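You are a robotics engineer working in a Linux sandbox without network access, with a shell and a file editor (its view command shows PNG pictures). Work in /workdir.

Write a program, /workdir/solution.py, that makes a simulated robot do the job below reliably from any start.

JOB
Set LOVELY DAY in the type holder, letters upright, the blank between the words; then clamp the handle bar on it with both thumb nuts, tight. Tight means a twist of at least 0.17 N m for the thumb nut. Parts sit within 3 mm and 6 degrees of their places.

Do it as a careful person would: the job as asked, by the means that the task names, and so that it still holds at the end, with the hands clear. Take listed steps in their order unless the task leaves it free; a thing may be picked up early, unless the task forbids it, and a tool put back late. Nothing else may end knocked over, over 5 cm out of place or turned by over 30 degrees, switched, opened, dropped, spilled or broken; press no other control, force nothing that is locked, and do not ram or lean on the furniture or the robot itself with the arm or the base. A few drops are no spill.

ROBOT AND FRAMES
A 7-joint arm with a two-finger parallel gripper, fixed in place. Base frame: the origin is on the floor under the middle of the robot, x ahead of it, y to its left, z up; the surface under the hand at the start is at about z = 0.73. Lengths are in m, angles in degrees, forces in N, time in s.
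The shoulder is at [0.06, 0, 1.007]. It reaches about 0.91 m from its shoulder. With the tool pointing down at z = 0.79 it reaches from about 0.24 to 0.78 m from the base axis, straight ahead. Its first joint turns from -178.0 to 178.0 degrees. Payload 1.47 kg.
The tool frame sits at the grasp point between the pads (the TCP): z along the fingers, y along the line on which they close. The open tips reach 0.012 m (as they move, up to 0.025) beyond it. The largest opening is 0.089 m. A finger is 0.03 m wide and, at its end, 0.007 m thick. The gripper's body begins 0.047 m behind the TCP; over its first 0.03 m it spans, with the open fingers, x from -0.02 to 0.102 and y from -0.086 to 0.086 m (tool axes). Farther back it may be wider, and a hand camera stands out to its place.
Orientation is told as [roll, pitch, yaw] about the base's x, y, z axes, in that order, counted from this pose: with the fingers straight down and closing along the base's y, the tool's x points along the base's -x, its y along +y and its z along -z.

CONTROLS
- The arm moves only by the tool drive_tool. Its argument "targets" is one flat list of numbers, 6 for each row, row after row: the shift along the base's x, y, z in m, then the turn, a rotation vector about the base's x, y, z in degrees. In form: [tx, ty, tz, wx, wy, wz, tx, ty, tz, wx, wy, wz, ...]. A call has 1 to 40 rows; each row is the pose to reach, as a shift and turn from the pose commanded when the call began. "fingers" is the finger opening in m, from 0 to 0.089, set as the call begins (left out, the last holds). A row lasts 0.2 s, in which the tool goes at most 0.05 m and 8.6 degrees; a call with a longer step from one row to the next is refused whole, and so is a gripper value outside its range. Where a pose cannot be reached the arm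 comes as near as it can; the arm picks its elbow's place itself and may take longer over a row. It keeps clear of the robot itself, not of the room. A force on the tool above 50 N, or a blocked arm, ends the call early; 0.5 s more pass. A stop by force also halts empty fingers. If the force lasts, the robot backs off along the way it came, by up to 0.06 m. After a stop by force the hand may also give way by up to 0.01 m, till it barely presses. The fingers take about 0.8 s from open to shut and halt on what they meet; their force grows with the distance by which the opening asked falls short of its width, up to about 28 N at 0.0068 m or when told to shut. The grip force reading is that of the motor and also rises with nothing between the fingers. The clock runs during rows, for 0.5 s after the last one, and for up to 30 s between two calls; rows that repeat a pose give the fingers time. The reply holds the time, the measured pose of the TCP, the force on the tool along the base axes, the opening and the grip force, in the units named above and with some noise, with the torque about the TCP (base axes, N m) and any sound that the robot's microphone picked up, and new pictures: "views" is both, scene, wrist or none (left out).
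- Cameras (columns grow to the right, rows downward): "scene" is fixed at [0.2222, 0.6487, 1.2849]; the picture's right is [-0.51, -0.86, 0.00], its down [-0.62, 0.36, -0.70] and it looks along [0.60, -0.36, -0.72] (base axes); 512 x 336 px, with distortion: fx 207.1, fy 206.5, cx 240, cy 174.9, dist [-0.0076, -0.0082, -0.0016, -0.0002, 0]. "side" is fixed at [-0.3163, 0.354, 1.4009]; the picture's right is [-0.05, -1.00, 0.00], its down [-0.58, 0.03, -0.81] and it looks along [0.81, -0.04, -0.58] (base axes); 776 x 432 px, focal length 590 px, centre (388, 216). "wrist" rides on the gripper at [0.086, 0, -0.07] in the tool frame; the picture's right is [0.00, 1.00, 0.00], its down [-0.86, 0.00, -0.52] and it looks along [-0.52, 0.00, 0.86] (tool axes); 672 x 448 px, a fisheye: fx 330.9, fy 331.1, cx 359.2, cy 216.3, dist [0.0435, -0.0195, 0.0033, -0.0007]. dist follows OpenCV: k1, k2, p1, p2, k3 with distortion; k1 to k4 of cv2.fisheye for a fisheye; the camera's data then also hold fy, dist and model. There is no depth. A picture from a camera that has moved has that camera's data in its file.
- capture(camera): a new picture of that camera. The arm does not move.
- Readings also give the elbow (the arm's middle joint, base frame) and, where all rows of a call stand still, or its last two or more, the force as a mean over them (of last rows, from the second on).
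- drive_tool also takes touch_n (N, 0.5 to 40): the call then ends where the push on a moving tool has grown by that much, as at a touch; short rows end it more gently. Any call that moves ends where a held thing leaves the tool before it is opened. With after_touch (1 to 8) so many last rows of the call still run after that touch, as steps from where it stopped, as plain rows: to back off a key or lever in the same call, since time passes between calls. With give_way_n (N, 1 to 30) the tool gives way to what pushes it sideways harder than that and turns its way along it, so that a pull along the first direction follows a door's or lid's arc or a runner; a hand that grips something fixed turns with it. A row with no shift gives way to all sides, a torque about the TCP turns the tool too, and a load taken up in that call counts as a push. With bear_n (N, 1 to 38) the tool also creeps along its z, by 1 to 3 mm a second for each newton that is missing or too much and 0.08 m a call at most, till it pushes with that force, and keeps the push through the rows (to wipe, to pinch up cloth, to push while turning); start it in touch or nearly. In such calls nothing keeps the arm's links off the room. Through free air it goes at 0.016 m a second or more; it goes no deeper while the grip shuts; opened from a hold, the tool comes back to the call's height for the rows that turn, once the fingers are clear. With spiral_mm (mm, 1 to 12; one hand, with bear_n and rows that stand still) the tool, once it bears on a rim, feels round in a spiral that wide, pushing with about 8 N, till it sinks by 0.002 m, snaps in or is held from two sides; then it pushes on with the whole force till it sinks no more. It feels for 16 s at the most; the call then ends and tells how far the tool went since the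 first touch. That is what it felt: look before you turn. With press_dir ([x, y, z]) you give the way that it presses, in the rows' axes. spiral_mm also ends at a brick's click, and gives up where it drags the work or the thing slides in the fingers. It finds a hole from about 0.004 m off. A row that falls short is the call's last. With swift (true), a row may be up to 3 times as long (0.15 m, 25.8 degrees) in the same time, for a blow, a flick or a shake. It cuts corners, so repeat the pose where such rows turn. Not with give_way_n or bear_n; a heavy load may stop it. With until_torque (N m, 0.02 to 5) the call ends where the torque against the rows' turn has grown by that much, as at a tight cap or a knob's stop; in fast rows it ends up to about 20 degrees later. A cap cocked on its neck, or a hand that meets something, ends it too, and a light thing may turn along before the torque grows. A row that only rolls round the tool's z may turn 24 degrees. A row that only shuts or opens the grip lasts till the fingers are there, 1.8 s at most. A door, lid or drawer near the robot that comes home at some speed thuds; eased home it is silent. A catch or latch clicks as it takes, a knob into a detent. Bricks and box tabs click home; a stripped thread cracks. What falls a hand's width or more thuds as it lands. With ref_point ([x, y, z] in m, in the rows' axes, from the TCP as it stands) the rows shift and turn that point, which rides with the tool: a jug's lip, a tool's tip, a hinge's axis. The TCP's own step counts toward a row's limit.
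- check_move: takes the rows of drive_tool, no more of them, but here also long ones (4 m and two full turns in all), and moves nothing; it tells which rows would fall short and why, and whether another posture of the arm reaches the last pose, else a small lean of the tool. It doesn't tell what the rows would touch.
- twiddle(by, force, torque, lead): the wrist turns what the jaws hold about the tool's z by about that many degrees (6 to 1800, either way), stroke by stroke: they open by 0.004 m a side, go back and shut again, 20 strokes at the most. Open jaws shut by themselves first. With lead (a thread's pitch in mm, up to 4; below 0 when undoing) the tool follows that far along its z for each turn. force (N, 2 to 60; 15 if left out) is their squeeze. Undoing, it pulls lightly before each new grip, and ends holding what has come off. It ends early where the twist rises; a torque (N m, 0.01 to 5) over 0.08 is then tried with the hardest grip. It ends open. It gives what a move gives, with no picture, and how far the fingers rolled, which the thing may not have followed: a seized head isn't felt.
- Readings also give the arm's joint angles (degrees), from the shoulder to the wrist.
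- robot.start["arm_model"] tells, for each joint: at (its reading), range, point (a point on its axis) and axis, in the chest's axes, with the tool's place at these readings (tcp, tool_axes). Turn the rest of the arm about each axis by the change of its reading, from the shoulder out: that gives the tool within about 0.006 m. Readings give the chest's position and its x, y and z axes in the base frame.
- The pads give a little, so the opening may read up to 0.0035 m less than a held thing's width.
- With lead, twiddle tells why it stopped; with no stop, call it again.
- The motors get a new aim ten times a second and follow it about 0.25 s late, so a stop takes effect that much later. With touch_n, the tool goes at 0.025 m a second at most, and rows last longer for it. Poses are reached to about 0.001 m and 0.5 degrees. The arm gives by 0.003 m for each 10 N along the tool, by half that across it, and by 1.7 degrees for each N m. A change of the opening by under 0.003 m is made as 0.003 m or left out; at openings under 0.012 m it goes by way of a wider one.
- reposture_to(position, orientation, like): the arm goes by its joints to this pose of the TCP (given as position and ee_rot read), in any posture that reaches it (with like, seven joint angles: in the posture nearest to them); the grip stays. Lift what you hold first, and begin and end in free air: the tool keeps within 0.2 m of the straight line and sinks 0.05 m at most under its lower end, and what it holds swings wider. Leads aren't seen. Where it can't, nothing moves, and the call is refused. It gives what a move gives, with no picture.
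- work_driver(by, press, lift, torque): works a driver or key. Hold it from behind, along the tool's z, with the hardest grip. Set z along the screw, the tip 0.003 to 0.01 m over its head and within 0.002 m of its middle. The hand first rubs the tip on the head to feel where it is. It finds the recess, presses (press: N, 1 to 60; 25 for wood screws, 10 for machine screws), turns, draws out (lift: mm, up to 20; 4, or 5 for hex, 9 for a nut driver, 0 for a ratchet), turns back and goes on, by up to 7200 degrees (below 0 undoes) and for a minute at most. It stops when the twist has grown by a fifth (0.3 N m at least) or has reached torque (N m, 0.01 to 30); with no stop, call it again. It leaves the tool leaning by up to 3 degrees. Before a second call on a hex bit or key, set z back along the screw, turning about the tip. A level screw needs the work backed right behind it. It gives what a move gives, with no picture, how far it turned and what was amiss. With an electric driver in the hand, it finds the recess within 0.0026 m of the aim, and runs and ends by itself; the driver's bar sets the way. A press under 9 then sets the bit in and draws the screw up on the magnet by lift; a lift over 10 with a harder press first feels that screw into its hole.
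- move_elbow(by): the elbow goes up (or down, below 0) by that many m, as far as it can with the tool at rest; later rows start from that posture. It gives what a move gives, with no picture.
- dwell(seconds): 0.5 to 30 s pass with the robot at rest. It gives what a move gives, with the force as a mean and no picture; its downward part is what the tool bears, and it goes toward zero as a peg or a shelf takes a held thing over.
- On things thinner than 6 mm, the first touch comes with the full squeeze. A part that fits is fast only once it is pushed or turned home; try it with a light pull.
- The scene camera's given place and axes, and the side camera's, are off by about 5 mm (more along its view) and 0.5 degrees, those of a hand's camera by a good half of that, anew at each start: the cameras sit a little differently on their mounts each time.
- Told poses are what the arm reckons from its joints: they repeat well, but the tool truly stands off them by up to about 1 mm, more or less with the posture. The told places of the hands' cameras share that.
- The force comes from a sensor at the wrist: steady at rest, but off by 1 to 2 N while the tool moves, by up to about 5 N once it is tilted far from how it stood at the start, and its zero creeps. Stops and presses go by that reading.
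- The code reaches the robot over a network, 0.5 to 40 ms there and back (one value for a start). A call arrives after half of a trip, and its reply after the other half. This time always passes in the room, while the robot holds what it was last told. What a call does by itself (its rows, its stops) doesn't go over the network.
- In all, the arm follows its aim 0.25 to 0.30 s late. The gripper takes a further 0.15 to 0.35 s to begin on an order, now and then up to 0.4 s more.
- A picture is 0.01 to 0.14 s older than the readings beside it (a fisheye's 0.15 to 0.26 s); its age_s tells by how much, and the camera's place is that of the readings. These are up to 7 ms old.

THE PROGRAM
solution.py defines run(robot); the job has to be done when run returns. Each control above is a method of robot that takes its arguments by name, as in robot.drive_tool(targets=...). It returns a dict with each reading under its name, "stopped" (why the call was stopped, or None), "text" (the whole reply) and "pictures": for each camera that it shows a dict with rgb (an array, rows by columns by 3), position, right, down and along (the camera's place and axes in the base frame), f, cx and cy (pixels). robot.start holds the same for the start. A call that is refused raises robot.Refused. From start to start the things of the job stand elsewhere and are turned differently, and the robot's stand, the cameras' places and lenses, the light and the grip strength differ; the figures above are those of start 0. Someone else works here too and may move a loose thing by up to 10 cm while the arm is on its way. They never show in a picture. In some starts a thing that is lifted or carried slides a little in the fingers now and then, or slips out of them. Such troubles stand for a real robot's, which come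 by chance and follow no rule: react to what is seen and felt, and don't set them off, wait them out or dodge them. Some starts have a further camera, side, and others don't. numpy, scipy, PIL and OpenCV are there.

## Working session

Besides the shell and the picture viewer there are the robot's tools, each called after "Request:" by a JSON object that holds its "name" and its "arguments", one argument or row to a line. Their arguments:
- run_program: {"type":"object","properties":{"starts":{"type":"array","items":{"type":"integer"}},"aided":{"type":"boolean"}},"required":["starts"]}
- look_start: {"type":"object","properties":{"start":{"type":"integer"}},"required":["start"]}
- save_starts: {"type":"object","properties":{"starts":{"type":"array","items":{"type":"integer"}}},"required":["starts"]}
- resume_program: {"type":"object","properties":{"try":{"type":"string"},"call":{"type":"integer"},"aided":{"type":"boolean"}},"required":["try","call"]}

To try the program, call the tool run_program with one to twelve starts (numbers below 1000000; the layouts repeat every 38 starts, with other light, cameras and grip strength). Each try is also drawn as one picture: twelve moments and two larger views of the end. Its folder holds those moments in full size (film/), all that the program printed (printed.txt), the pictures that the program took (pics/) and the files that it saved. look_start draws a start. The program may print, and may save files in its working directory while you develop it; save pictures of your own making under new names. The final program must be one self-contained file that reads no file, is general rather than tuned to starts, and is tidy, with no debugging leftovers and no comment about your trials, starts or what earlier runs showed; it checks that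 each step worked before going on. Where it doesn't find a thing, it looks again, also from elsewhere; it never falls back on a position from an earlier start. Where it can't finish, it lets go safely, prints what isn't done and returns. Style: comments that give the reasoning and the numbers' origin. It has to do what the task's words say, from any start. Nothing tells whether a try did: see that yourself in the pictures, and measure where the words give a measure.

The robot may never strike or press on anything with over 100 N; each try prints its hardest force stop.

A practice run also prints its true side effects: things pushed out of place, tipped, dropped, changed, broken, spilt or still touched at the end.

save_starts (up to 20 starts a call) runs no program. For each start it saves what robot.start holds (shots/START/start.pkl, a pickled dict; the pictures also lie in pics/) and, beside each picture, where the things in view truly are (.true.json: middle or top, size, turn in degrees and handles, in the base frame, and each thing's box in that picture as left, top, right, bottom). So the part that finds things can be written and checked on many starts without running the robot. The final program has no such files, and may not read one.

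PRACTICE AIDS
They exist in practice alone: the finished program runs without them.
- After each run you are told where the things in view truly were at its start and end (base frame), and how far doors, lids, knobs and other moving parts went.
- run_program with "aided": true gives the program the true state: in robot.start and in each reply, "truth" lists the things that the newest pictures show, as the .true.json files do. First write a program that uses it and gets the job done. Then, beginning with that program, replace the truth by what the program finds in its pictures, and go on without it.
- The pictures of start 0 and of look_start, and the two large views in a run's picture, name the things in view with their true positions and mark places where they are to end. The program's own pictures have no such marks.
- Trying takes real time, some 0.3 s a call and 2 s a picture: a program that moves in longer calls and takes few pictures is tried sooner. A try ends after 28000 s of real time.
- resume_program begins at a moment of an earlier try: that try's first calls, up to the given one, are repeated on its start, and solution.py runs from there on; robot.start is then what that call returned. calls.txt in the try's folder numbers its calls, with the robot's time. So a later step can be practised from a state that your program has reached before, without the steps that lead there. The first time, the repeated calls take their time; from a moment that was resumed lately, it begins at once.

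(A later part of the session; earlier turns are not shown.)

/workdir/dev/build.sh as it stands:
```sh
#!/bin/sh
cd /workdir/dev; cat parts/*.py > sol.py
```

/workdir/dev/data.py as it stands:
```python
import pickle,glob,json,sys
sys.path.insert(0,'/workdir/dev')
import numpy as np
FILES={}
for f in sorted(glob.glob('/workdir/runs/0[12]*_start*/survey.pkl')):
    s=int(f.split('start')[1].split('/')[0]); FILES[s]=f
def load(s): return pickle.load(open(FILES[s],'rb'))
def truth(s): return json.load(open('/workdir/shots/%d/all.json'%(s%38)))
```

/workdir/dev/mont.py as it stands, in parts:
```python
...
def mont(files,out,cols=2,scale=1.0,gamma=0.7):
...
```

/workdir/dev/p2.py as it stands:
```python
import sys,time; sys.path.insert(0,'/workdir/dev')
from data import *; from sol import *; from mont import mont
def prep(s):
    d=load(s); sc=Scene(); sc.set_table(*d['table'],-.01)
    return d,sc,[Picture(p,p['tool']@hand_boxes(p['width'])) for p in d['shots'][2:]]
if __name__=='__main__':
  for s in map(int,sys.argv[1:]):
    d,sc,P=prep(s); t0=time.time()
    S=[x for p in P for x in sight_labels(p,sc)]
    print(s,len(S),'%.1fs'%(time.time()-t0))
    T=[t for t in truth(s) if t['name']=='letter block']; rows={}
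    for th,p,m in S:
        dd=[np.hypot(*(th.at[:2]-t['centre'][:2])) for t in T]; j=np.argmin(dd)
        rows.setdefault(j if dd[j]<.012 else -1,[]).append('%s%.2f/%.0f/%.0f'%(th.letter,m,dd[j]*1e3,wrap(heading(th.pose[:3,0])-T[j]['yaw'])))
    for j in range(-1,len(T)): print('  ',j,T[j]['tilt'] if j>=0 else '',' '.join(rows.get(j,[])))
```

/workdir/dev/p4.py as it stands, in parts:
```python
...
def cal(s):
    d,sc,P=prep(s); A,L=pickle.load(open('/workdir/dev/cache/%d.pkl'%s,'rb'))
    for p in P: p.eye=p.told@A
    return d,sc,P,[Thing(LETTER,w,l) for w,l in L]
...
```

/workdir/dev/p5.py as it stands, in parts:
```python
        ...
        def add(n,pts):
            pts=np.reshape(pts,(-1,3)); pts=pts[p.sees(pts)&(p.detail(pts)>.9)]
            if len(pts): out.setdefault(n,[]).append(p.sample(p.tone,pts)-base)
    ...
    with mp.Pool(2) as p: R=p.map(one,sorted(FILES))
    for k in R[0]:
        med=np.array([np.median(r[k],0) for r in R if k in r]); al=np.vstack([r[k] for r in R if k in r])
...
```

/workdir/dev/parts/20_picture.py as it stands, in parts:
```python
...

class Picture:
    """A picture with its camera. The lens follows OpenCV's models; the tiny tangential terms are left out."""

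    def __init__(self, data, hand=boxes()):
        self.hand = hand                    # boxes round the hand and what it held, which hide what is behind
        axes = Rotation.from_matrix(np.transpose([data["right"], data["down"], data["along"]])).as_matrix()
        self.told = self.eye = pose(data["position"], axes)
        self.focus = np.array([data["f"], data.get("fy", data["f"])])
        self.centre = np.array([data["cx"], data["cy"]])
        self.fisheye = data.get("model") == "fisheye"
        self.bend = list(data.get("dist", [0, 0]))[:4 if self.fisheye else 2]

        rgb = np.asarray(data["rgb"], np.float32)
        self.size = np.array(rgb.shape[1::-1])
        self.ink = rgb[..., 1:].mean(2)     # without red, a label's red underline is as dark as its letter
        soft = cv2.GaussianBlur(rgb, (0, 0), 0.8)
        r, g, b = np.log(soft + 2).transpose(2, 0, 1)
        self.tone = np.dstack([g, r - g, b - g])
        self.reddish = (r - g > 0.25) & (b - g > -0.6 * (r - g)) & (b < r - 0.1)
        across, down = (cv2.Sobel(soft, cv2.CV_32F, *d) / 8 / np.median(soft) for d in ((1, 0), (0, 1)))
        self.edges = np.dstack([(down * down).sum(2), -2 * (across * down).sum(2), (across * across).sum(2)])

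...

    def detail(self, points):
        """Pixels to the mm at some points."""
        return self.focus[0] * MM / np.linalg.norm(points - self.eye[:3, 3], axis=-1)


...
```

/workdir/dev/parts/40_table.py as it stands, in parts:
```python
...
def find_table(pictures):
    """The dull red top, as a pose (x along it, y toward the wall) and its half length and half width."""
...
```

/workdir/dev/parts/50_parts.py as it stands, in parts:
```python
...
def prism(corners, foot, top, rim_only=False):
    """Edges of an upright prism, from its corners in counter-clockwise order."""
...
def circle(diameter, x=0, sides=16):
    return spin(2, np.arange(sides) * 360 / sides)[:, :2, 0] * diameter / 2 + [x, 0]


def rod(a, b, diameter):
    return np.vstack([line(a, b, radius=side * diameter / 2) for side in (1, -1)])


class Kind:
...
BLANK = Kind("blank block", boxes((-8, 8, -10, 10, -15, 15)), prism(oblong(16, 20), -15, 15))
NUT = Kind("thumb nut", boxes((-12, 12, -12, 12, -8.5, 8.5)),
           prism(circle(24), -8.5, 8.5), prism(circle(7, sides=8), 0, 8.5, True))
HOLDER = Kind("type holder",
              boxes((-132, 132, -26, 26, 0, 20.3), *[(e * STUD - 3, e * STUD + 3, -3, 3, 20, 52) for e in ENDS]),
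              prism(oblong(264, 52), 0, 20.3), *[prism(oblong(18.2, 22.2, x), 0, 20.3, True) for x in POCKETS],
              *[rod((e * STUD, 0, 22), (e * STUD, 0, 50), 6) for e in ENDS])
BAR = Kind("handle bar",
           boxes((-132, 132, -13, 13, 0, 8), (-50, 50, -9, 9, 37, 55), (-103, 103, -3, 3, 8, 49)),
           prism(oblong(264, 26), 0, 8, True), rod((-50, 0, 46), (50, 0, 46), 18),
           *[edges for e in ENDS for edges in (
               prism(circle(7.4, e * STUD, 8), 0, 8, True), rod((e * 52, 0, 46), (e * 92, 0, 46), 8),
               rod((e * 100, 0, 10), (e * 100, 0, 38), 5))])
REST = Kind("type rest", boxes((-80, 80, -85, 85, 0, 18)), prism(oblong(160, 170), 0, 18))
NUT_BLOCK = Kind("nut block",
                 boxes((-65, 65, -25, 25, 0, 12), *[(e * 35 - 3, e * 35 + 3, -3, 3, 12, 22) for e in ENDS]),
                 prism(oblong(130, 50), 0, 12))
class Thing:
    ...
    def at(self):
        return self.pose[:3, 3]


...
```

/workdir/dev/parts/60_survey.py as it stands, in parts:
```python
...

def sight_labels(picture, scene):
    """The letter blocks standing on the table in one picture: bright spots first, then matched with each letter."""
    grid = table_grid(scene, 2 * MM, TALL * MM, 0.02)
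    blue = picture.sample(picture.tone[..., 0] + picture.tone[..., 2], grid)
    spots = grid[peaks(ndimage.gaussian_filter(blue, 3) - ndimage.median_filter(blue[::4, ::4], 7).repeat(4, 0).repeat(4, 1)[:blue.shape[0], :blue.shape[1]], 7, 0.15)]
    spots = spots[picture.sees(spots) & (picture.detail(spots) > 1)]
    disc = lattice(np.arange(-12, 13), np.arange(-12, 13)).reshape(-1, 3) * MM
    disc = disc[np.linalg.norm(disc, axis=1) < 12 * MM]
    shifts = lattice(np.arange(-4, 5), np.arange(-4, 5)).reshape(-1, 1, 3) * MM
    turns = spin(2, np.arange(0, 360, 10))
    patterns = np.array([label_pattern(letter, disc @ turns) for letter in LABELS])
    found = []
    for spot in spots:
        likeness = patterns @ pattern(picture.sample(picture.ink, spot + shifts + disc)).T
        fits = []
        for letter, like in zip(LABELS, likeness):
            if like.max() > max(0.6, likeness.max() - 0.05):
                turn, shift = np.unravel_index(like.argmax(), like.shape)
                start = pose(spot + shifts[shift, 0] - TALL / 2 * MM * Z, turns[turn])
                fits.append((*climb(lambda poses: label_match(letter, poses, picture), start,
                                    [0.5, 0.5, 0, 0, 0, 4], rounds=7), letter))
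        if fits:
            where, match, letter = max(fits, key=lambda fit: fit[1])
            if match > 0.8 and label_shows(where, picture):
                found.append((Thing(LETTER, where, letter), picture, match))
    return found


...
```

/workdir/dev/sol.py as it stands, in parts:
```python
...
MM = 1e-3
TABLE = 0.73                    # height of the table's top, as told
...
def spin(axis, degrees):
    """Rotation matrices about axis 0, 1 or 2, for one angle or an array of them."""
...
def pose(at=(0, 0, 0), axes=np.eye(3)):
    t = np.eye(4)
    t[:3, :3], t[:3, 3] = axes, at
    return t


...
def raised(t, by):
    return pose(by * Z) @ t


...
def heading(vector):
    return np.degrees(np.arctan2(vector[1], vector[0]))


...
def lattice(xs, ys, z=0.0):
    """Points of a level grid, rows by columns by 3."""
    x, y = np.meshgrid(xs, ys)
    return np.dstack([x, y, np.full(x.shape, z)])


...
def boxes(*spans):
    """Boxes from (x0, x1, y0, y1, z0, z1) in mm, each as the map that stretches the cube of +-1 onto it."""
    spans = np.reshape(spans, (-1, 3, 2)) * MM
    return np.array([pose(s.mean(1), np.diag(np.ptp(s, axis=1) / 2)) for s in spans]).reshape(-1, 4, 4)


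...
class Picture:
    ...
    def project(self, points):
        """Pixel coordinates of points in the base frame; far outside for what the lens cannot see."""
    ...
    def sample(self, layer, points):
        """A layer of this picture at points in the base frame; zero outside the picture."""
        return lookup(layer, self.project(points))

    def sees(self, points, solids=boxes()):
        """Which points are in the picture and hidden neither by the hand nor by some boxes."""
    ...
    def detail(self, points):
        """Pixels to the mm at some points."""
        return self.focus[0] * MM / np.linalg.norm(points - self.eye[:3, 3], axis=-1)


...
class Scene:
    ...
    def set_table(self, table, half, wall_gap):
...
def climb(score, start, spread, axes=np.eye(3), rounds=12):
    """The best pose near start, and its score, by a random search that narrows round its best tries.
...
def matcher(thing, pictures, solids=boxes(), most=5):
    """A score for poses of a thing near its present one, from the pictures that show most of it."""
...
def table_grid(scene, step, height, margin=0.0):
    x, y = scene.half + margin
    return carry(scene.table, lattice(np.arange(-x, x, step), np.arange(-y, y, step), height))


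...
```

```bash
cd /workdir/dev; export OMP_NUM_THREADS=1 OPENBLAS_NUM_THREADS=1; python3 - <<'E'
from data import *
S=set()
for s in range(38):
    for t in truth(s): S.add((t['name'],tuple(t.keys())))
for x in S: print(x)
for s in range(38):
    for t in truth(s):
        if t['name'] in('thumb nut','letter block','blank block') and (t['tilt']!=0 or t['foot_top_z'][0]>.731): print(s,t)
E
sed -i 's#^def truth(s).*#def truth(s): return [t for t in json.load(open("/workdir/shots/%d/all.json"%(s%38))) if t["name"] in ("type holder","letter block","blank block","handle bar","thumb nut","type rest","nut block")]#' data.py;  python3 p5.py
```

```text
('tall trunk card', ('name', 'centre', 'size', 'yaw', 'tilt', 'foot_top_z', 'box'))
('blank block', ('name', 'centre', 'size', 'yaw', 'tilt', 'foot_top_z'))
('short trunk card', ('name', 'centre', 'size', 'yaw', 'tilt', 'foot_top_z', 'box'))
('letter block', ('name', 'centre', 'size', 'yaw', 'tilt', 'foot_top_z'))
('thumb nut', ('name', 'centre', 'size', 'yaw', 'tilt', 'foot_top_z', 'box'))
('light switch rocker', ('name', 'centre', 'handles', 'moves', 'axis', 'pivot', 'now', 'shut_open'))
('tall trunk card', ('name', 'centre', 'size', 'yaw', 'tilt', 'foot_top_z'))
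('handle bar', ('name', 'centre', 'size', 'yaw', 'tilt', 'foot_top_z', 'box'))
('letter block', ('name', 'centre', 'size', 'yaw', 'tilt', 'foot_top_z', 'box'))
('blank block', ('name', 'centre', 'size', 'yaw', 'tilt', 'foot_top_z', 'box'))
('nut block', ('name', 'centre', 'size', 'yaw', 'tilt', 'foot_top_z', 'box'))
('type holder', ('name', 'centre', 'size', 'yaw', 'tilt', 'foot_top_z', 'box'))
('thumb nut', ('name', 'centre', 'size', 'yaw', 'tilt', 'foot_top_z'))
('type rest', ('name', 'centre', 'size', 'yaw', 'tilt', 'foot_top_z', 'box'))
7 {'name': 'letter block', 'centre': [0.297, 0.206, 0.74], 'size': [0.016, 0.02, 0.034], 'yaw': 89.0, 'tilt': 90, 'foot_top_z': [0.73, 0.75], 'box': [698, 16, 723, 57]}
7 {'name': 'letter block', 'centre': [0.35, 0.202, 0.738], 'size': [0.016, 0.02, 0.034], 'yaw': 159.0, 'tilt': 90, 'foot_top_z': [0.73, 0.746], 'box': [692, 51, 725, 97]}
9 {'name': 'thumb nut', 'centre': [0.532, 0.127, 0.75], 'size': [0.025, 0.025, 0.017], 'yaw': -70.0, 'tilt': 0, 'foot_top_z': [0.742, 0.759], 'box': [194, 240, 216, 262]}
10 {'name': 'thumb nut', 'centre': [0.676, 0.214, 0.742], 'size': [0.025, 0.025, 0.017], 'yaw': -164.0, 'tilt': 90, 'foot_top_z': [0.725, 0.758], 'box': [432, 279, 451, 301]}
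13 {'name': 'letter block', 'centre': [0.32, 0.602, 0.74], 'size': [0.016, 0.02, 0.034], 'yaw': -154.0, 'tilt': 90, 'foot_top_z': [0.73, 0.75]}
14 {'name': 'letter block', 'centre': [0.497, 0.471, 0.738], 'size': [0.016, 0.02, 0.034], 'yaw': 81.0, 'tilt': 90, 'foot_top_z': [0.73, 0.746], 'box': [343, 286, 365, 303]}
15 {'name': 'blank block', 'centre': [0.483, 0.442, 0.74], 'size': [0.016, 0.02, 0.03], 'yaw': -136.0, 'tilt': 90, 'foot_top_z': [0.73, 0.75], 'box': [634, 129, 660, 158]}
20 {'name': 'letter block', 'centre': [0.6, 0.075, 0.738], 'size': [0.016, 0.02, 0.034], 'yaw': -8.0, 'tilt': 90, 'foot_top_z': [0.73, 0.746], 'box': [422, 184, 445, 215]}
20 {'name': 'thumb nut', 'centre': [0.467, -0.387, 0.75], 'size': [0.025, 0.025, 0.017], 'yaw': -37.0, 'tilt': 0, 'foot_top_z': [0.742, 0.759], 'box': [73, 107, 94, 130]}
21 {'name': 'letter block', 'centre': [0.149, 0.591, 0.74], 'size': [0.016, 0.02, 0.034], 'yaw': 44.0, 'tilt': 90, 'foot_top_z': [0.73, 0.75], 'box': [502, 53, 544, 90]}
25 {'name': 'letter block', 'centre': [0.244, 0.409, 0.74], 'size': [0.016, 0.02, 0.034], 'yaw': -39.0, 'tilt': 90, 'foot_top_z': [0.73, 0.75], 'box': [654, -51, 698, 5]}
25 {'name': 'thumb nut', 'centre': [0.458, 0.118, 0.75], 'size': [0.025, 0.025, 0.017], 'yaw': 104.0, 'tilt': 0, 'foot_top_z': [0.742, 0.759], 'box': [422, 113, 452, 142]}
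30 {'name': 'letter block', 'centre': [0.285, 0.458, 0.738], 'size': [0.016, 0.02, 0.034], 'yaw': 130.0, 'tilt': 90, 'foot_top_z': [0.73, 0.746], 'box': [586, 37, 621, 74]}
33 {'name': 'letter block', 'centre': [0.41, 0.451, 0.747], 'size': [0.016, 0.02, 0.034], 'yaw': -50.0, 'tilt': 46, 'foot_top_z': [0.728, 0.767], 'box': [642, 74, 660, 102]}
35 {'name': 'letter block', 'centre': [0.315, 0.496, 0.74], 'size': [0.016, 0.02, 0.034], 'yaw': 88.0, 'tilt': 90, 'foot_top_z': [0.73, 0.75], 'box': [401, 261, 417, 289]}
    abs median of starts min [ 3.89  0.27 -0.09] max [4.53 0.45 0.05]  all 5% [ 3.92  0.34 -0.09] 95% [4.41 0.44 0.05]
  table median of starts min [-0.   -0.04 -0.  ] max [0.03 0.   0.01]  all 5% [-0.12 -0.21 -0.09] 95% [0.14 0.05 0.03]
  plate median of starts min [ 0.16 -0.22  0.  ] max [ 0.29 -0.18  0.03]  all 5% [ 0.08 -0.26 -0.01] 95% [ 0.38 -0.15  0.04]
    rod median of starts min [ 0.47 -0.42 -0.  ] max [ 1.   -0.32  0.07]  all 5% [ 0.4  -0.42  0.01] 95% [ 1.07 -0.32  0.07]
    nut median of starts min [ 0.39 -0.25 -0.81] max [ 1.03 -0.15 -0.69]  all 5% [ 0.29 -0.26 -0.83] 95% [ 1.21 -0.14 -0.62]
 nblock median of starts min [ 0.67 -0.2  -0.29] max [ 0.75 -0.17 -0.27]  all 5% [ 0.6  -0.21 -0.32] 95% [ 0.8  -0.16 -0.25]
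 holder median of starts min [-0.17 -0.52  0.11] max [ 0.14 -0.46  0.15]  all 5% [-0.15 -0.52  0.1 ] 95% [ 0.31 -0.44  0.16]
   side median of starts min [-0.37 -0.1  -0.42] max [-0.04 -0.03 -0.33]  all 5% [-0.52 -0.13 -0.46] 95% [ 0.11  0.02 -0.31]
   grip median of starts min [-0.18 -0.22 -0.11] max [ 0.04 -0.15 -0.04]  all 5% [-0.25 -0.24 -0.13] 95% [ 0.11 -0.13 -0.02]
  blank median of starts min [ 0.52 -0.16 -0.33] max [ 0.65 -0.12 -0.28]  all 5% [ 0.47 -0.17 -0.35] 95% [ 0.68 -0.11 -0.26]
```

```bash
cd /workdir/dev; export OMP_NUM_THREADS=1 OPENBLAS_NUM_THREADS=1; python3 - <<'E'
from data import *
from collections import Counter
for s in range(38):
    c=Counter(t['name'] for t in truth(s))
    if sum(c.values())!=16: print(s,c)
E
sed -i 's/for k in R\[0\]:/for k in ["rest"]:/' p5.py; python3 p5.py
cat > p6.py <<'E'
from p4 import *
def tint(p,sc):
    g=table_grid(sc,.01,0,-.03); g=g[p.sees(g)]; p.tone=p.tone-np.median(p.sample(p.tone,g[p.sample(p.reddish,g)>.5]),0)
def mosaic(P,sc,z,f):
    g=table_grid(sc,.002,z,.03); tot=0;W=0
    for p in P:
        w=p.sees(g)*p.detail(g)**4; tot=tot+w[...,None]*p.sample(f(p),g); W=W+w
    return tot/(W[...,None]+1e-9)
if __name__=='__main__':
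  ims=[]
  for s in map(int,sys.argv[1:]):
    d,sc,P,L=cal(s)
    for p in P: tint(p,sc)
    def cl(p):
        g,r,b=p.tone.transpose(2,0,1)
        return np.dstack([(r<-.36)&(b>.06)&(g<.45),(b<-.2),(b<-.04)&(b>-.2)&(r<-.12)])
    for z in (.012,.020,.046):
        ims.append(np.uint8(mosaic(P,sc,z,cl)[::-1]*255))
  mont(ims,'../pics/a.png',3,1,1)
E
python3 p6.py 38 45 62 71
```

```text
0 Counter({'letter block': 9, 'thumb nut': 2, 'type holder': 1, 'blank block': 1, 'handle bar': 1, 'nut block': 1})
1 Counter({'letter block': 9, 'thumb nut': 2, 'type holder': 1, 'blank block': 1, 'handle bar': 1, 'type rest': 1})
2 Counter({'letter block': 9, 'thumb nut': 2, 'type holder': 1, 'blank block': 1, 'handle bar': 1, 'type rest': 1})
3 Counter({'letter block': 9, 'thumb nut': 2, 'type holder': 1, 'blank block': 1, 'handle bar': 1, 'nut block': 1})
4 Counter({'letter block': 9, 'thumb nut': 2, 'type holder': 1, 'blank block': 1, 'handle bar': 1, 'nut block': 1})
5 Counter({'letter block': 9, 'thumb nut': 2, 'type holder': 1, 'blank block': 1, 'handle bar': 1, 'type rest': 1})
6 Counter({'letter block': 9, 'thumb nut': 2, 'type holder': 1, 'blank block': 1, 'handle bar': 1, 'nut block': 1})
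7 Counter({'letter block': 9, 'thumb nut': 2, 'type holder': 1, 'blank block': 1, 'handle bar': 1, 'nut block': 1})
8 Counter({'letter block': 9, 'thumb nut': 2, 'type holder': 1, 'blank block': 1, 'handle bar': 1, 'type rest': 1})
10 Counter({'letter block': 9, 'thumb nut': 2, 'type holder': 1, 'blank block': 1, 'handle bar': 1, 'nut block': 1})
11 Counter({'letter block': 9, 'thumb nut': 2, 'type holder': 1, 'blank block': 1, 'handle bar': 1, 'type rest': 1})
12 Counter({'letter block': 9, 'thumb nut': 2, 'type holder': 1, 'blank block': 1, 'handle bar': 1, 'nut block': 1})
13 Counter({'letter block': 9, 'thumb nut': 2, 'type holder': 1, 'blank block': 1, 'handle bar': 1, 'nut block': 1})
14 Counter({'letter block': 9, 'thumb nut': 2, 'type holder': 1, 'blank block': 1, 'handle bar': 1, 'type rest': 1})
15 Counter({'letter block': 9, 'thumb nut': 2, 'type holder': 1, 'blank block': 1, 'handle bar': 1, 'nut block': 1})
16 Counter({'letter block': 9, 'thumb nut': 2, 'type holder': 1, 'blank block': 1, 'handle bar': 1, 'type rest': 1})
17 Counter({'letter block': 9, 'thumb nut': 2, 'type holder': 1, 'blank block': 1, 'handle bar': 1, 'nut block': 1})
19 Counter({'letter block': 9, 'thumb nut': 2, 'type holder': 1, 'blank block': 1, 'handle bar': 1, 'type rest': 1})
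20 Counter({'letter block': 9, 'thumb nut': 2, 'type holder': 1, 'blank block': 1, 'handle bar': 1, 'type rest': 1})
21 Counter({'letter block': 9, 'thumb nut': 2, 'type holder': 1, 'blank block': 1, 'handle bar': 1, 'type rest': 1})
22 Counter({'letter block': 9, 'thumb nut': 2, 'type holder': 1, 'blank block': 1, 'handle bar': 1, 'type rest': 1})
23 Counter({'letter block': 9, 'thumb nut': 2, 'type holder': 1, 'blank block': 1, 'handle bar': 1, 'type rest': 1})
25 Counter({'letter block': 9, 'thumb nut': 2, 'type holder': 1, 'blank block': 1, 'handle bar': 1, 'nut block': 1})
27 Counter({'letter block': 9, 'thumb nut': 2, 'type holder': 1, 'blank block': 1, 'handle bar': 1, 'nut block': 1})
28 Counter({'letter block': 9, 'thumb nut': 2, 'type holder': 1, 'blank block': 1, 'handle bar': 1, 'type rest': 1})
29 Counter({'letter block': 9, 'thumb nut': 2, 'type holder': 1, 'blank block': 1, 'handle bar': 1, 'type rest': 1})
30 Counter({'letter block': 9, 'thumb nut': 2, 'type holder': 1, 'blank block': 1, 'handle bar': 1, 'type rest': 1})
31 Counter({'letter block': 9, 'thumb nut': 2, 'type holder': 1, 'blank block': 1, 'handle bar': 1, 'type rest': 1})
32 Counter({'letter block': 9, 'thumb nut': 2, 'type holder': 1, 'blank block': 1, 'handle bar': 1, 'type rest': 1})
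33 Counter({'letter block': 9, 'thumb nut': 2, 'type holder': 1, 'blank block': 1, 'handle bar': 1, 'nut block': 1})
35 Counter({'letter block': 9, 'thumb nut': 2, 'type holder': 1, 'blank block': 1, 'handle bar': 1})
36 Counter({'letter block': 9, 'thumb nut': 2, 'type holder': 1, 'blank block': 1, 'handle bar': 1, 'nut block': 1})
37 Counter({'letter block': 9, 'thumb nut': 2, 'type holder': 1, 'blank block': 1, 'handle bar': 1, 'nut block': 1})
   rest median of starts min [ 0.06 -0.22 -0.08] max [ 0.13 -0.2  -0.06]  all 5% [-0.13 -0.26 -0.19] 95% [ 0.27 -0.13 -0.  ]
```

View /workdir/pics/a.png

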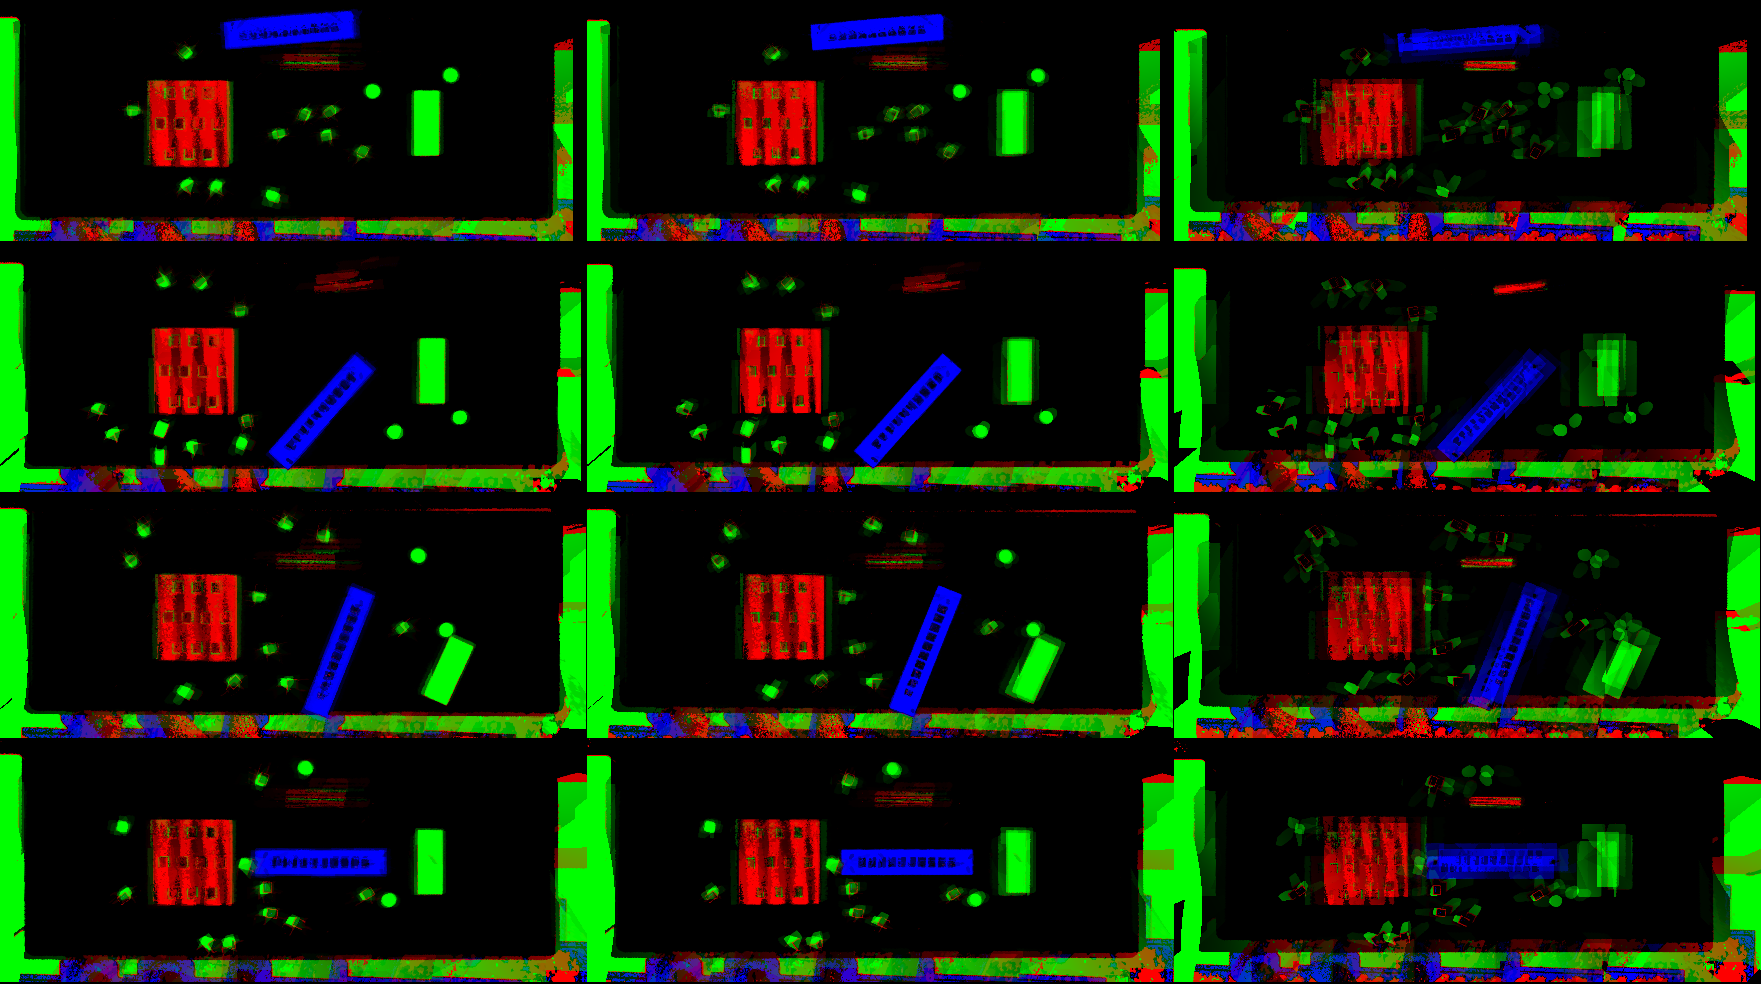

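```bash
cd /workdir/dev; export OMP_NUM_THREADS=1 OPENBLAS_NUM_THREADS=1; cat > p7.py <<'E'
from p6 import *
ims=[]
for s,idx in ((45,(0,4)),(71,None),(48,None),(53,None),(47,None)):
    d,sc,P,L=cal(s)
    for t in truth(s):
        if t['name'] in('thumb nut','letter block','blank block') and (t['tilt']!=0 or t['foot_top_z'][0]>.731):
            c=np.array(t['centre']); Q=sorted([p for p in P if p.sees(c[None])[0]],key=lambda p:-p.detail(c))[:4]
            for p in Q:
                rgb=d['shots'][2+P.index(p)]['rgb']; u,v=p.project(c); im=cv2.getRectSubPix(rgb,(70,70),(float(u),float(v)))[...,::-1]
                ims.append(im)
            if not hasattr(P[0],'t'):
                for p in P: tint(p,sc); p.t=1
            u,v=Q[0].project(c); print(s,'max r',cv2.getRectSubPix(np.float32(Q[0].tone[...,1]),(60,60),(float(u),float(v))).max(),'min b',cv2.getRectSubPix(np.float32(Q[0].tone[...,2]),(40,40),(float(u),float(v))).min())
mont(ims,'../pics/a.png',8,3,.8)
E
python3 p7.py; cat walls.json | head -c 600
```

```text
45 max r 0.4591662 min b -0.35405046
45 max r 0.2792446 min b -0.3347819
71 max r 0.1489518 min b -0.37139943
48 max r 0.2321351 min b -1.4878538
53 max r 0.014871585 min b -0.32876688
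47 max r 0.48377234 min b -1.7877549
{"0": [45, 0.7866737418743774], "1": [45, 0.7881685619276757], "2": [45, 0.788746893027748], "3": [0, 0.6769350612029684], "4": [90, 0.6791764850428961], "5": [45, 0.8327863239875636], "6": [45, 0.725712082349549], "7": [0, 0.685681799890214], "8": [45, 0.7801626891964986], "9": [45, 0.7870855647709356], "10": [45, 0.8297100530617088], "11": [45, 0.729213813842498], "12": [45, 0.7763048713496685], "13": [45, 0.8222506876085685], "14": [45, 0.7825614226097924], "15": [45, 0.7769068743158344], "16": [45, 0.7711580261214106], "17": [45, 0.7830786990747426], "18": [45, 0.7294288321455771], "19": [
```

View /workdir/pics/a.png

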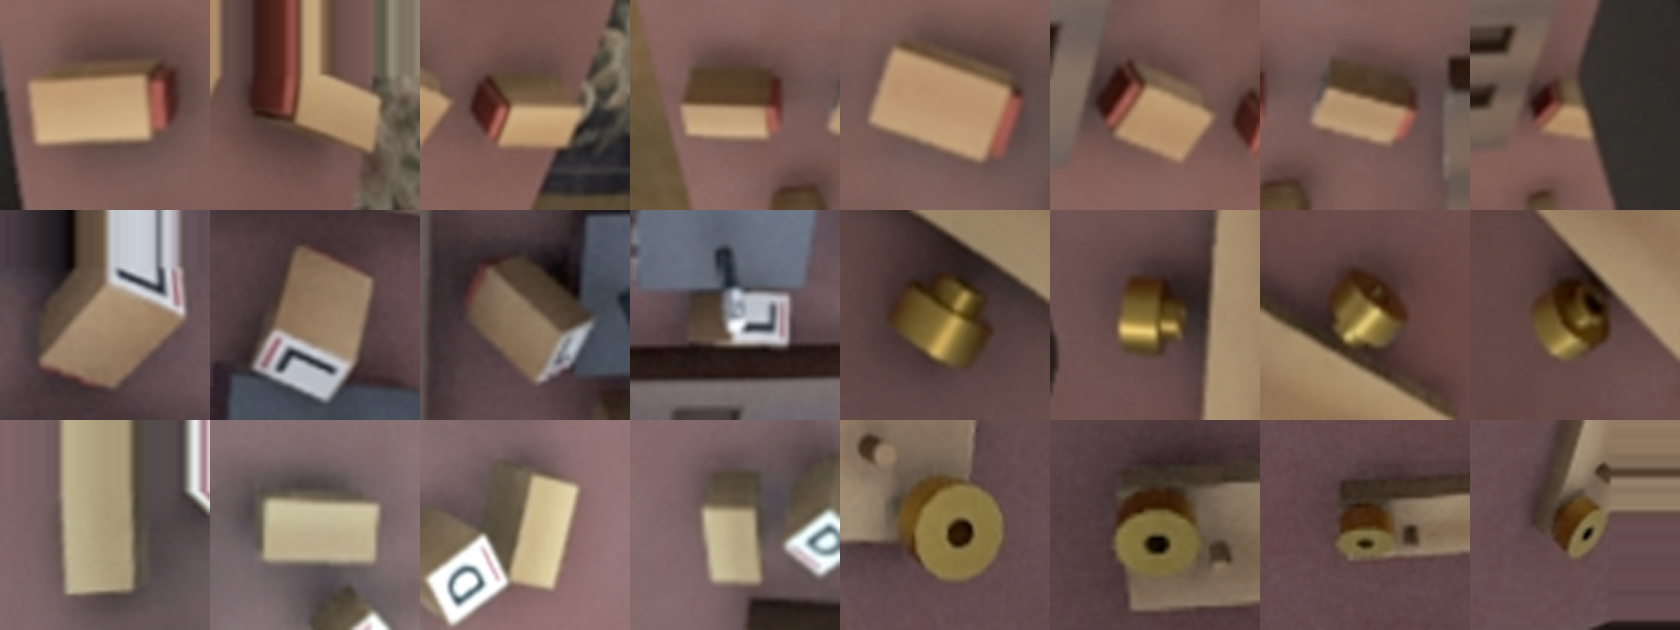

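```bash
cd /workdir/dev; export OMP_NUM_THREADS=1 OPENBLAS_NUM_THREADS=1
python3 - <<'E'
p='/workdir/dev/parts/50_parts.py'; s=open(p).read()
s=s.replace('''NUT = Kind("thumb nut", boxes((-12, 12, -12, 12, -8.5, 8.5)),
           prism(circle(24), -8.5, 8.5), prism(circle(7, sides=8), 0, 8.5, True))''','''NUT = Kind("thumb nut", boxes((-12, 12, -12, 12, -2.5, 8.5), (-6, 6, -6, 6, -8.5, -2.5)),       # a wheel on a hub
           prism(circle(24), -2.5, 8.5), prism(circle(7, sides=8), 0, 8.5, True), rod((0, 0, -2.5), (0, 0, 8.5), 24),
           prism(circle(12, sides=8), -8.5, -8.5)[16:])''')
open(p,'w').write(s)
p='/workdir/dev/parts/20_picture.py'; s=open(p).read()
s=s.replace('''    def detail(self''','''    def outline(self, points):
        """The pixels within the convex outline of some points, with a rim of two."""
        uv = np.int32(np.clip(self.project(points), -2000, 2000).round()).reshape(-1, 2)
        mask = cv2.fillConvexPoly(np.zeros(self.size[::-1], np.uint8), cv2.convexHull(uv), 1)
        return cv2.dilate(mask, np.ones((5, 5))) > 0

    def detail(self''')
open(p,'w').write(s)
p='/workdir/dev/parts/60_survey.py'; s=open(p).read()
a=s.index('def sight_labels'); 
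s=s[:a]+'''def colours(picture, scene):
    """Masks of the materials. Colours count from that of the table, which takes out the camera's cast."""
    grid = table_grid(scene, 10 * MM, 0, -0.02)
    grid = grid[picture.sees(grid) & (picture.sample(picture.reddish, grid) > 0.5)]
    light, red, blue = (picture.tone - np.median(picture.sample(picture.tone, grid), 0)).transpose(2, 0, 1)
    return {"table": (red > -0.25) & (abs(blue) < 0.1),
            "slate": (red < -0.36) & (blue > 0.06) & (light < 0.45),
            "brown": (red < -0.12) & (blue < -0.03) & (blue > -0.2),
            "wood": (blue < -0.2) & (blue > -0.58),
            "brass": blue < -0.58,
            "rubber": (red > 0.14) & (blue > -0.2),
            "white": (red < -0.25) & (abs(blue) < 0.15) & (light > 0.2)}


def vote(pictures, masks, points, voters=None):
    """How far the pictures agree that each point lies on a mask; near pictures count for much more."""
    yes = total = 0
    for k, (picture, mask) in enumerate(zip(pictures, masks)):
        weight = picture.sees(points) * np.minimum(picture.detail(points), 1.5) ** 3
        if voters:
            weight = weight * picture.sample(voters[k], points)
        yes, total = yes + weight * picture.sample(mask, points), total + weight
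    return yes / (total + 0.3)


def find_oblong(votes, grid, length, width):
    """The pose and the share of the best oblong (mm) in a level map of votes at 2 mm, less what lies round it."""
    offsets = lattice(*[np.arange(-150, 151, 2)] * 2)
    best = -np.inf, None
    for angle in range(0, 180, 3):
        outside = (abs(offsets @ spin(2, angle))[..., :2] - [length / 2, width / 2]).max(2)
        inside, rim = outside < 0, (outside > 3) & (outside < 12)
        share = cv2.filter2D(np.float32(votes), -1, inside / inside.sum() - rim / rim.sum(), borderType=0)
        if share.max() > best[0]:
            along = spin(2, heading(grid[0, 1] - grid[0, 0]) + angle)
            best = share.max(), pose(grid.reshape(-1, 3)[share.argmax()], along)
    return best[::-1]


'''+s[a:]
open(p,'w').write(s)
E
sh build.sh
cat > p8.py <<'E'
from p4 import *
np.set_printoptions(precision=2,suppress=True,linewidth=200)
def one(s):
    d,sc,P,L=cal(s); t0=time.time(); C=[colours(p,sc) for p in P]; T={t['name']:t for t in truth(s)}; out='%d'%s
    # table
    g=table_grid(sc,.002,0,.06); v=vote(P,[p.reddish for p in P],g)>.5
    patches,_=ndimage.label(ndimage.binary_opening(v,iterations=4)); pts=g[patches==1+np.bincount(patches.ravel())[1:].argmax()]
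    centre,size,angle=cv2.minAreaRect(np.float32(pts[:,:2])); angle+=90*(size[1]>size[0]); angle+=180*(np.dot(spin(2,angle)[:2,1],centre)<0)
    tb,half=pose((*centre,TABLE),spin(2,angle)),np.sort(size)[::-1]/2
    out+=' n %.2f back %.4f half %s'%(heading(tb[:3,1]),tb[:3,1]@tb[:3,3]+half[1],half*1e3)
    sc.set_table(tb,half,.008); th_=[]
    for kind,col,z,l,w in ((HOLDER,'slate',20,264,52),(BAR,'brown',46,100,18),(REST,'brown',18,160,170),(NUT_BLOCK,'wood',12,130,50)):
        g=table_grid(sc,.002,z*MM,.0); wh,sh=find_oblong(vote(P,[c[col] for c in C],g),g,l,w)
        th=Thing(kind,raised(wh,-z*MM)); th.pose,m=climb(matcher(th,P),th.pose,[1.5,1.5,0,0,0,1.2]); th_.append(th)
        out+=' | %.2f %.2f'%(sh,m)
        if kind.name in T:
            t=T[kind.name]; out+=' %.1f %.1f %.1f'%(*((th.at[:2]-t['centre'][:2])*1e3),(heading(th.pose[:3,0])-t['yaw']+45)%90-45)
    pickle.dump((tb,half,[t.pose for t in th_]),open('cache/big%d.pkl'%s,'wb'))
    return out+' %.0fs'%(time.time()-t0)
if __name__=='__main__':
    with mp.Pool(2) as p:
        for r in p.imap(one,[int(a) for a in sys.argv[1:]] or sorted(FILES)): print(r)
E
python3 p8.py
```

```text
38 n 45.00 back 0.7826 half [542. 209.] | 0.80 0.60 0.1 -0.4 -0.3 | 0.57 0.49 0.5 -0.3 0.1 | 0.74 0.44 | 0.87 0.68 -0.1 -0.7 -0.0 13s
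39 n 45.16 back 0.7832 half [542.45 209.34] | 0.83 0.63 -0.6 1.3 0.2 | 0.56 0.48 -1.0 1.6 -0.1 | 0.73 0.46 -1.1 0.6 0.1 | 0.90 0.68 12s
40 n 45.12 back 0.7826 half [542.27 209.68] | 0.80 0.64 -0.6 0.3 0.1 | 0.44 0.47 -1.0 0.9 -0.2 | 0.67 0.47 -0.9 -0.5 0.2 | 0.88 0.67 13s
41 n 0.10 back 0.6832 half [542.31 209.95] | 0.82 0.61 -1.0 0.2 -0.0 | 0.66 0.46 -0.9 -0.4 0.1 | 0.71 0.45 | 0.86 0.67 -0.9 -0.3 -0.2 13s
42 n 90.00 back 0.6830 half [542. 211.] | 0.80 0.60 -0.2 -0.7 -0.1 | 0.70 0.46 -0.3 0.3 -0.0 | 0.77 0.44 | 0.87 0.69 -0.6 -0.2 -0.2 13s
43 n 45.12 back 0.8351 half [542.96 209.93] | 0.79 0.64 0.2 0.8 0.6 | 0.50 0.47 0.2 1.8 -0.2 | 0.69 0.48 0.3 0.3 0.2 | 0.87 0.69 11s
44 n 45.05 back 0.7340 half [543.72 209.72] | 0.80 0.62 0.0 0.7 -0.5 | 0.64 0.47 0.4 0.4 0.2 | 0.74 0.48 | 0.88 0.70 0.2 0.3 -0.3 10s
45 n -0.00 back 0.6850 half [544. 210.] | 0.80 0.59 0.6 -0.2 -0.0 | 0.62 0.45 0.9 -0.8 0.2 | 0.73 0.41 | 0.86 0.67 0.7 -1.2 -0.0 10s
46 n 45.00 back 0.7846 half [544. 210.] | 0.80 0.62 -0.3 1.2 0.4 | 0.51 0.46 0.5 2.4 0.1 | 0.70 0.47 0.1 1.3 0.1 | 0.87 0.66 10s
47 n 45.00 back 0.7839 half [543. 209.] | 0.79 0.65 0.8 -0.0 0.2 | 0.55 0.46 1.1 0.3 0.3 | 0.71 0.48 0.6 0.5 0.1 | 0.75 0.69 0.4 0.1 -0.2 11s
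48 n 45.00 back 0.8321 half [543. 209.] | 0.77 0.63 -0.0 -1.0 -0.4 | 0.59 0.49 -0.3 -1.0 -0.3 | 0.70 0.48 | 0.88 0.70 -0.1 -0.6 -0.1 12s
49 n 45.00 back 0.7336 half [543. 210.] | 0.81 0.63 -0.1 -0.2 0.2 | 0.56 0.48 0.4 0.2 0.1 | 0.69 0.47 -0.1 -0.2 0.1 | 0.87 0.71 10s
50 n 45.00 back 0.7831 half [542. 209.] | 0.83 0.61 -0.5 -0.9 0.5 | 0.62 0.45 -0.6 -0.6 -0.3 | 0.72 0.42 | 0.85 0.66 -0.0 -0.4 0.1 11s
51 n 45.00 back 0.8326 half [543. 209.] | 0.82 0.58 -0.1 0.4 -0.0 | 0.57 0.45 -0.6 0.6 -0.4 | 0.70 0.44 | 0.90 0.67 -0.6 0.0 -0.1 12s
52 n 45.06 back 0.7843 half [542.09 209.5 ] | 0.80 0.64 -0.4 0.3 0.2 | 0.48 0.48 -0.7 1.1 0.2 | 0.67 0.46 0.0 0.6 -0.3 | 0.91 0.67 10s
53 n 42.80 back 0.7773 half [185.4   51.85] | 0.00 0.08 -208.2 406.7 -14.1 | 0.04 0.18 -94.9 151.3 40.6 | 0.00 0.14 | 0.07 0.13 -131.7 341.3 -44.5 4s
58 n -0.00 back 0.6830 half [541. 210.] | 0.80 0.63 -0.4 0.8 0.5 | 0.62 0.50 0.4 0.4 0.1 | 0.67 0.46 -1.0 0.1 0.0 | 0.78 0.66 12s
59 n 45.00 back 0.7836 half [542. 209.] | 0.80 0.60 0.1 0.1 0.2 | 0.64 0.44 0.3 0.3 0.1 | 0.69 0.45 0.6 0.6 0.1 | 0.86 0.70 12s
62 n 0.29 back 0.6855 half [544. 211.] | 0.77 0.58 0.2 -0.2 -0.4 | 0.48 0.45 -0.2 -0.3 0.4 | 0.69 0.45 0.2 0.1 -0.0 | 0.84 0.68 -0.7 -0.5 -0.1 13s
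63 n 45.00 back 0.7836 half [544. 210.] | 0.77 0.60 0.4 -0.0 -0.3 | 0.46 0.50 0.8 1.0 -0.4 | 0.63 0.47 | 0.75 0.62 0.4 0.1 0.0 13s
64 n 45.00 back 0.7836 half [543. 209.] | 0.80 0.63 0.6 -0.6 -0.3 | 0.57 0.51 0.4 -1.0 -0.4 | 0.70 0.48 0.3 -0.5 -0.0 | 0.91 0.66 0.3 -0.6 0.1 13s
68 n 45.12 back 0.7828 half [542.32 209.22] | 0.82 0.59 -0.3 -0.6 -0.0 | 0.54 0.48 0.1 0.2 -0.5 | 0.68 0.43 -0.3 0.1 -0.4 | 0.87 0.64 12s
70 n 45.00 back 0.7316 half [542. 209.] | 0.80 0.57 -0.9 -0.5 -0.2 | 0.57 0.44 -0.4 -0.8 0.2 | 0.72 0.42 -1.0 -0.9 -0.0 | 0.89 0.68 13s
71 n 45.00 back 0.8326 half [542. 209.] | 0.82 0.61 -0.0 -0.3 0.2 | 0.60 0.44 -0.7 0.8 -0.2 | 0.68 0.44 | 0.85 0.67 -0.7 0.6 0.1 13s
73 n 45.03 back 0.8322 half [542.2  209.26] | 0.79 0.64 -1.3 -1.5 -0.4 | 0.53 0.48 -1.4 -1.2 -0.0 | 0.72 0.47 | 0.89 0.66 13s
74 n 45.00 back 0.7333 half [543. 209.] | 0.81 0.62 -0.2 0.1 -0.1 | 0.64 0.47 -0.8 0.2 0.3 | 0.74 0.45 | 0.88 0.67 -0.4 0.4 -0.2 13s
76 n 45.09 back 0.7841 half [542.61 209.72] | 0.78 0.59 -0.2 0.2 -0.2 | 0.57 0.46 -0.1 0.5 0.1 | 0.69 0.48 | 0.85 0.69 0.4 0.6 0.1 13s
```

```bash
cd /workdir/dev; export OMP_NUM_THREADS=1 OPENBLAS_NUM_THREADS=1
python3 - <<'E'
p='/workdir/dev/parts/20_picture.py'; s=open(p).read()
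s=s.replace('''        r, g, b = np.log(soft + 2).transpose(2, 0, 1)
        self.tone = np.dstack([g, r - g, b - g])
        self.reddish = (r - g > 0.25) & (b - g > -0.6 * (r - g)) & (b < r - 0.1)
''','''        self.blue = np.log(soft[..., 2] + 2)
        self.masks = materials(soft)
''')
s=s.replace('''class Picture:''','''def materials(rgb):
    """Masks of the materials, by log colour ratios. They count from the dull red of the table, which takes
    out the camera's cast and exposure; the limits lie midway between the values measured on the parts."""
    r, g, b = np.log(rgb + 2).transpose(2, 0, 1)
    reddish = (r - g > 0.17) & (b - g > -0.5 * (r - g)) & (b < r - 0.1) & (g > np.median(g) - 0.7)
    light, red, blue = (v - np.median(v[reddish] if reddish.any() else v) for v in (g, r - g, b - g))
    return {"table": (red > -0.17) & (abs(blue) < 0.1),
            "slate": (red < -0.36) & (blue > 0.06) & (light < 0.45),
            "brown": (red < -0.12) & (blue < -0.03) & (blue > -0.2),
            "wood": (blue < -0.2) & (blue > -0.58),
            "brass": blue < -0.58,
            "rubber": (red > 0.14) & (blue > -0.2),
            "white": (red < -0.25) & (abs(blue) < 0.15) & (light > 0.2)}


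class Picture:''')
open(p,'w').write(s)
p='/workdir/dev/parts/60_survey.py'; s=open(p).read()
a=s.index('def colours'); b=s.index('def vote'); s=s[:a]+s[b:]
s=s.replace("picture.tone[..., 0] + picture.tone[..., 2]","picture.blue")
open(p,'w').write(s)
p='/workdir/dev/parts/40_table.py'; s=open(p).read()
s=s.replace("picture.reddish",'picture.masks["table"]')
open(p,'w').write(s)
E
sh build.sh
cat > p9.py <<'E'
from p4 import *
W=json.load(open('walls.json'))
def one(s):
    st=pickle.load(open('../shots/%d/start.pkl'%s,'rb')) if s<38 else load(s)['start']
    P=[Picture(p) for p in st['pictures'].values()]
    n,b=W[str(s%38)]; b=round((b+.02)/.05)*.05-.017
    f=lambda t,h:'%.1f %.0f (%.0f %.0f)'%(heading(t[:3,1])-n,(t[:3,1]@t[:3,3]+h[1]-b)*1e3,*(h*1e3))
    out='%d: '%s+f(*find_table(P))
    if s>=38: out+=' > '+f(*find_table(P+[Picture(p) for p in load(s)['shots'][:2]]))
    return out
with mp.Pool(2) as p: print(' | '.join(p.map(one,list(range(38))+sorted(FILES))))
E
python3 p9.py
```

```text
0: -0.0 5 (536 216) | 1: 0.2 14 (543 222) | 2: -0.0 5 (546 214) | 3: -0.0 22 (565 230) | 4: 0.3 2 (543 214) | 5: -0.0 12 (552 221) | 6: -0.0 2 (559 214) | 7: -0.0 2 (545 210) | 8: -0.7 9 (542 221) | 9: -0.0 2 (536 212) | 10: -0.7 11 (549 217) | 11: -0.2 17 (545 222) | 12: -0.0 9 (463 216) | 13: -0.0 -2 (550 216) | 14: -0.5 -2 (548 217) | 15: -0.0 5 (491 214) | 16: -0.0 -5 (532 210) | 17: -0.0 -2 (548 216) | 18: -0.4 5 (549 215) | 19: -0.0 2 (548 216) | 20: -0.0 2 (542 210) | 21: 0.3 -2 (538 231) | 22: 0.5 15 (548 226) | 23: -0.0 5 (541 228) | 24: -0.0 -3 (555 215) | 25: -0.0 5 (513 216) | 26: -0.0 5 (546 226) | 27: 0.3 1 (501 214) | 28: -0.0 2 (545 215) | 29: 0.4 2 (555 215) | 30: 0.0 2 (543 216) | 31: -0.0 23 (548 225) | 32: 0.0 34 (499 251) | 33: -0.5 -6 (541 213) | 34: -0.3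 1 (528 210) | 35: -0.0 -6 (527 225) | 36: -0.0 2 (562 212) | 37: -0.0 2 (558 218) | 38: -0.0 -2 (541 210) > -0.0 -2 (543 210) | 39: -0.0 2 (555 216) > -0.0 2 (557 216) | 40: -0.6 13 (545 229) > -0.6 13 (546 229) | 41: -0.0 7 (548 215) > -0.0 7 (548 215) | 42: -0.0 12 (545 215) > -0.0 12 (545 215) | 43: -0.0 5 (518 216) > 0.0 5 (552 216) | 44: -0.0 6 (557 219) > -0.0 6 (557 219) | 45: -0.0 2 (543 215) > -0.0 2 (550 215) | 46: -0.0 5 (506 214) > -0.0 5 (550 214) | 47: -0.2 4 (563 238) > -0.2 4 (563 238) | 48: 0.2 3 (542 213) > 0.2 3 (542 213) | 49: -0.2 14 (543 219) > -0.2 14 (543 219) | 50: -0.0 -2 (529 212) > -0.0 -2 (546 212) | 51: -0.0 23 (552 225) > -0.0 23 (552 225) | 52: 0.3 6 (541 218) > 0.3 6 (550 218) | 53: -0.0 5 (541 214) > -0.0 5 (543 214) | 58: -0.0 2 (552 215) > -0.0 2 (552 215) | 59: -0.0 2 (539 214) > -0.0 2 (539 214) | 62: 0.3 4 (550 213) > 0.3 4 (551 215) | 63: -0.0 2 (548 214) > -0.0 2 (548 214) | 64: -0.0 9 (552 217) > -0.0 9 (552 217) | 68: -0.0 12 (546 216) > -0.0 12 (546 216) | 70: 0.4 2 (603 231) > 0.4 2 (603 231) | 71: -0.5 4 (553 215) > -0.5 4 (553 215) | 73: 0.0 5 (523 232) > -0.0 5 (543 232) | 74: -0.0 2 (548 228) > -0.0 2 (550 228) | 76: 0.6 16 (546 240) > 0.6 16 (546 240)
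```

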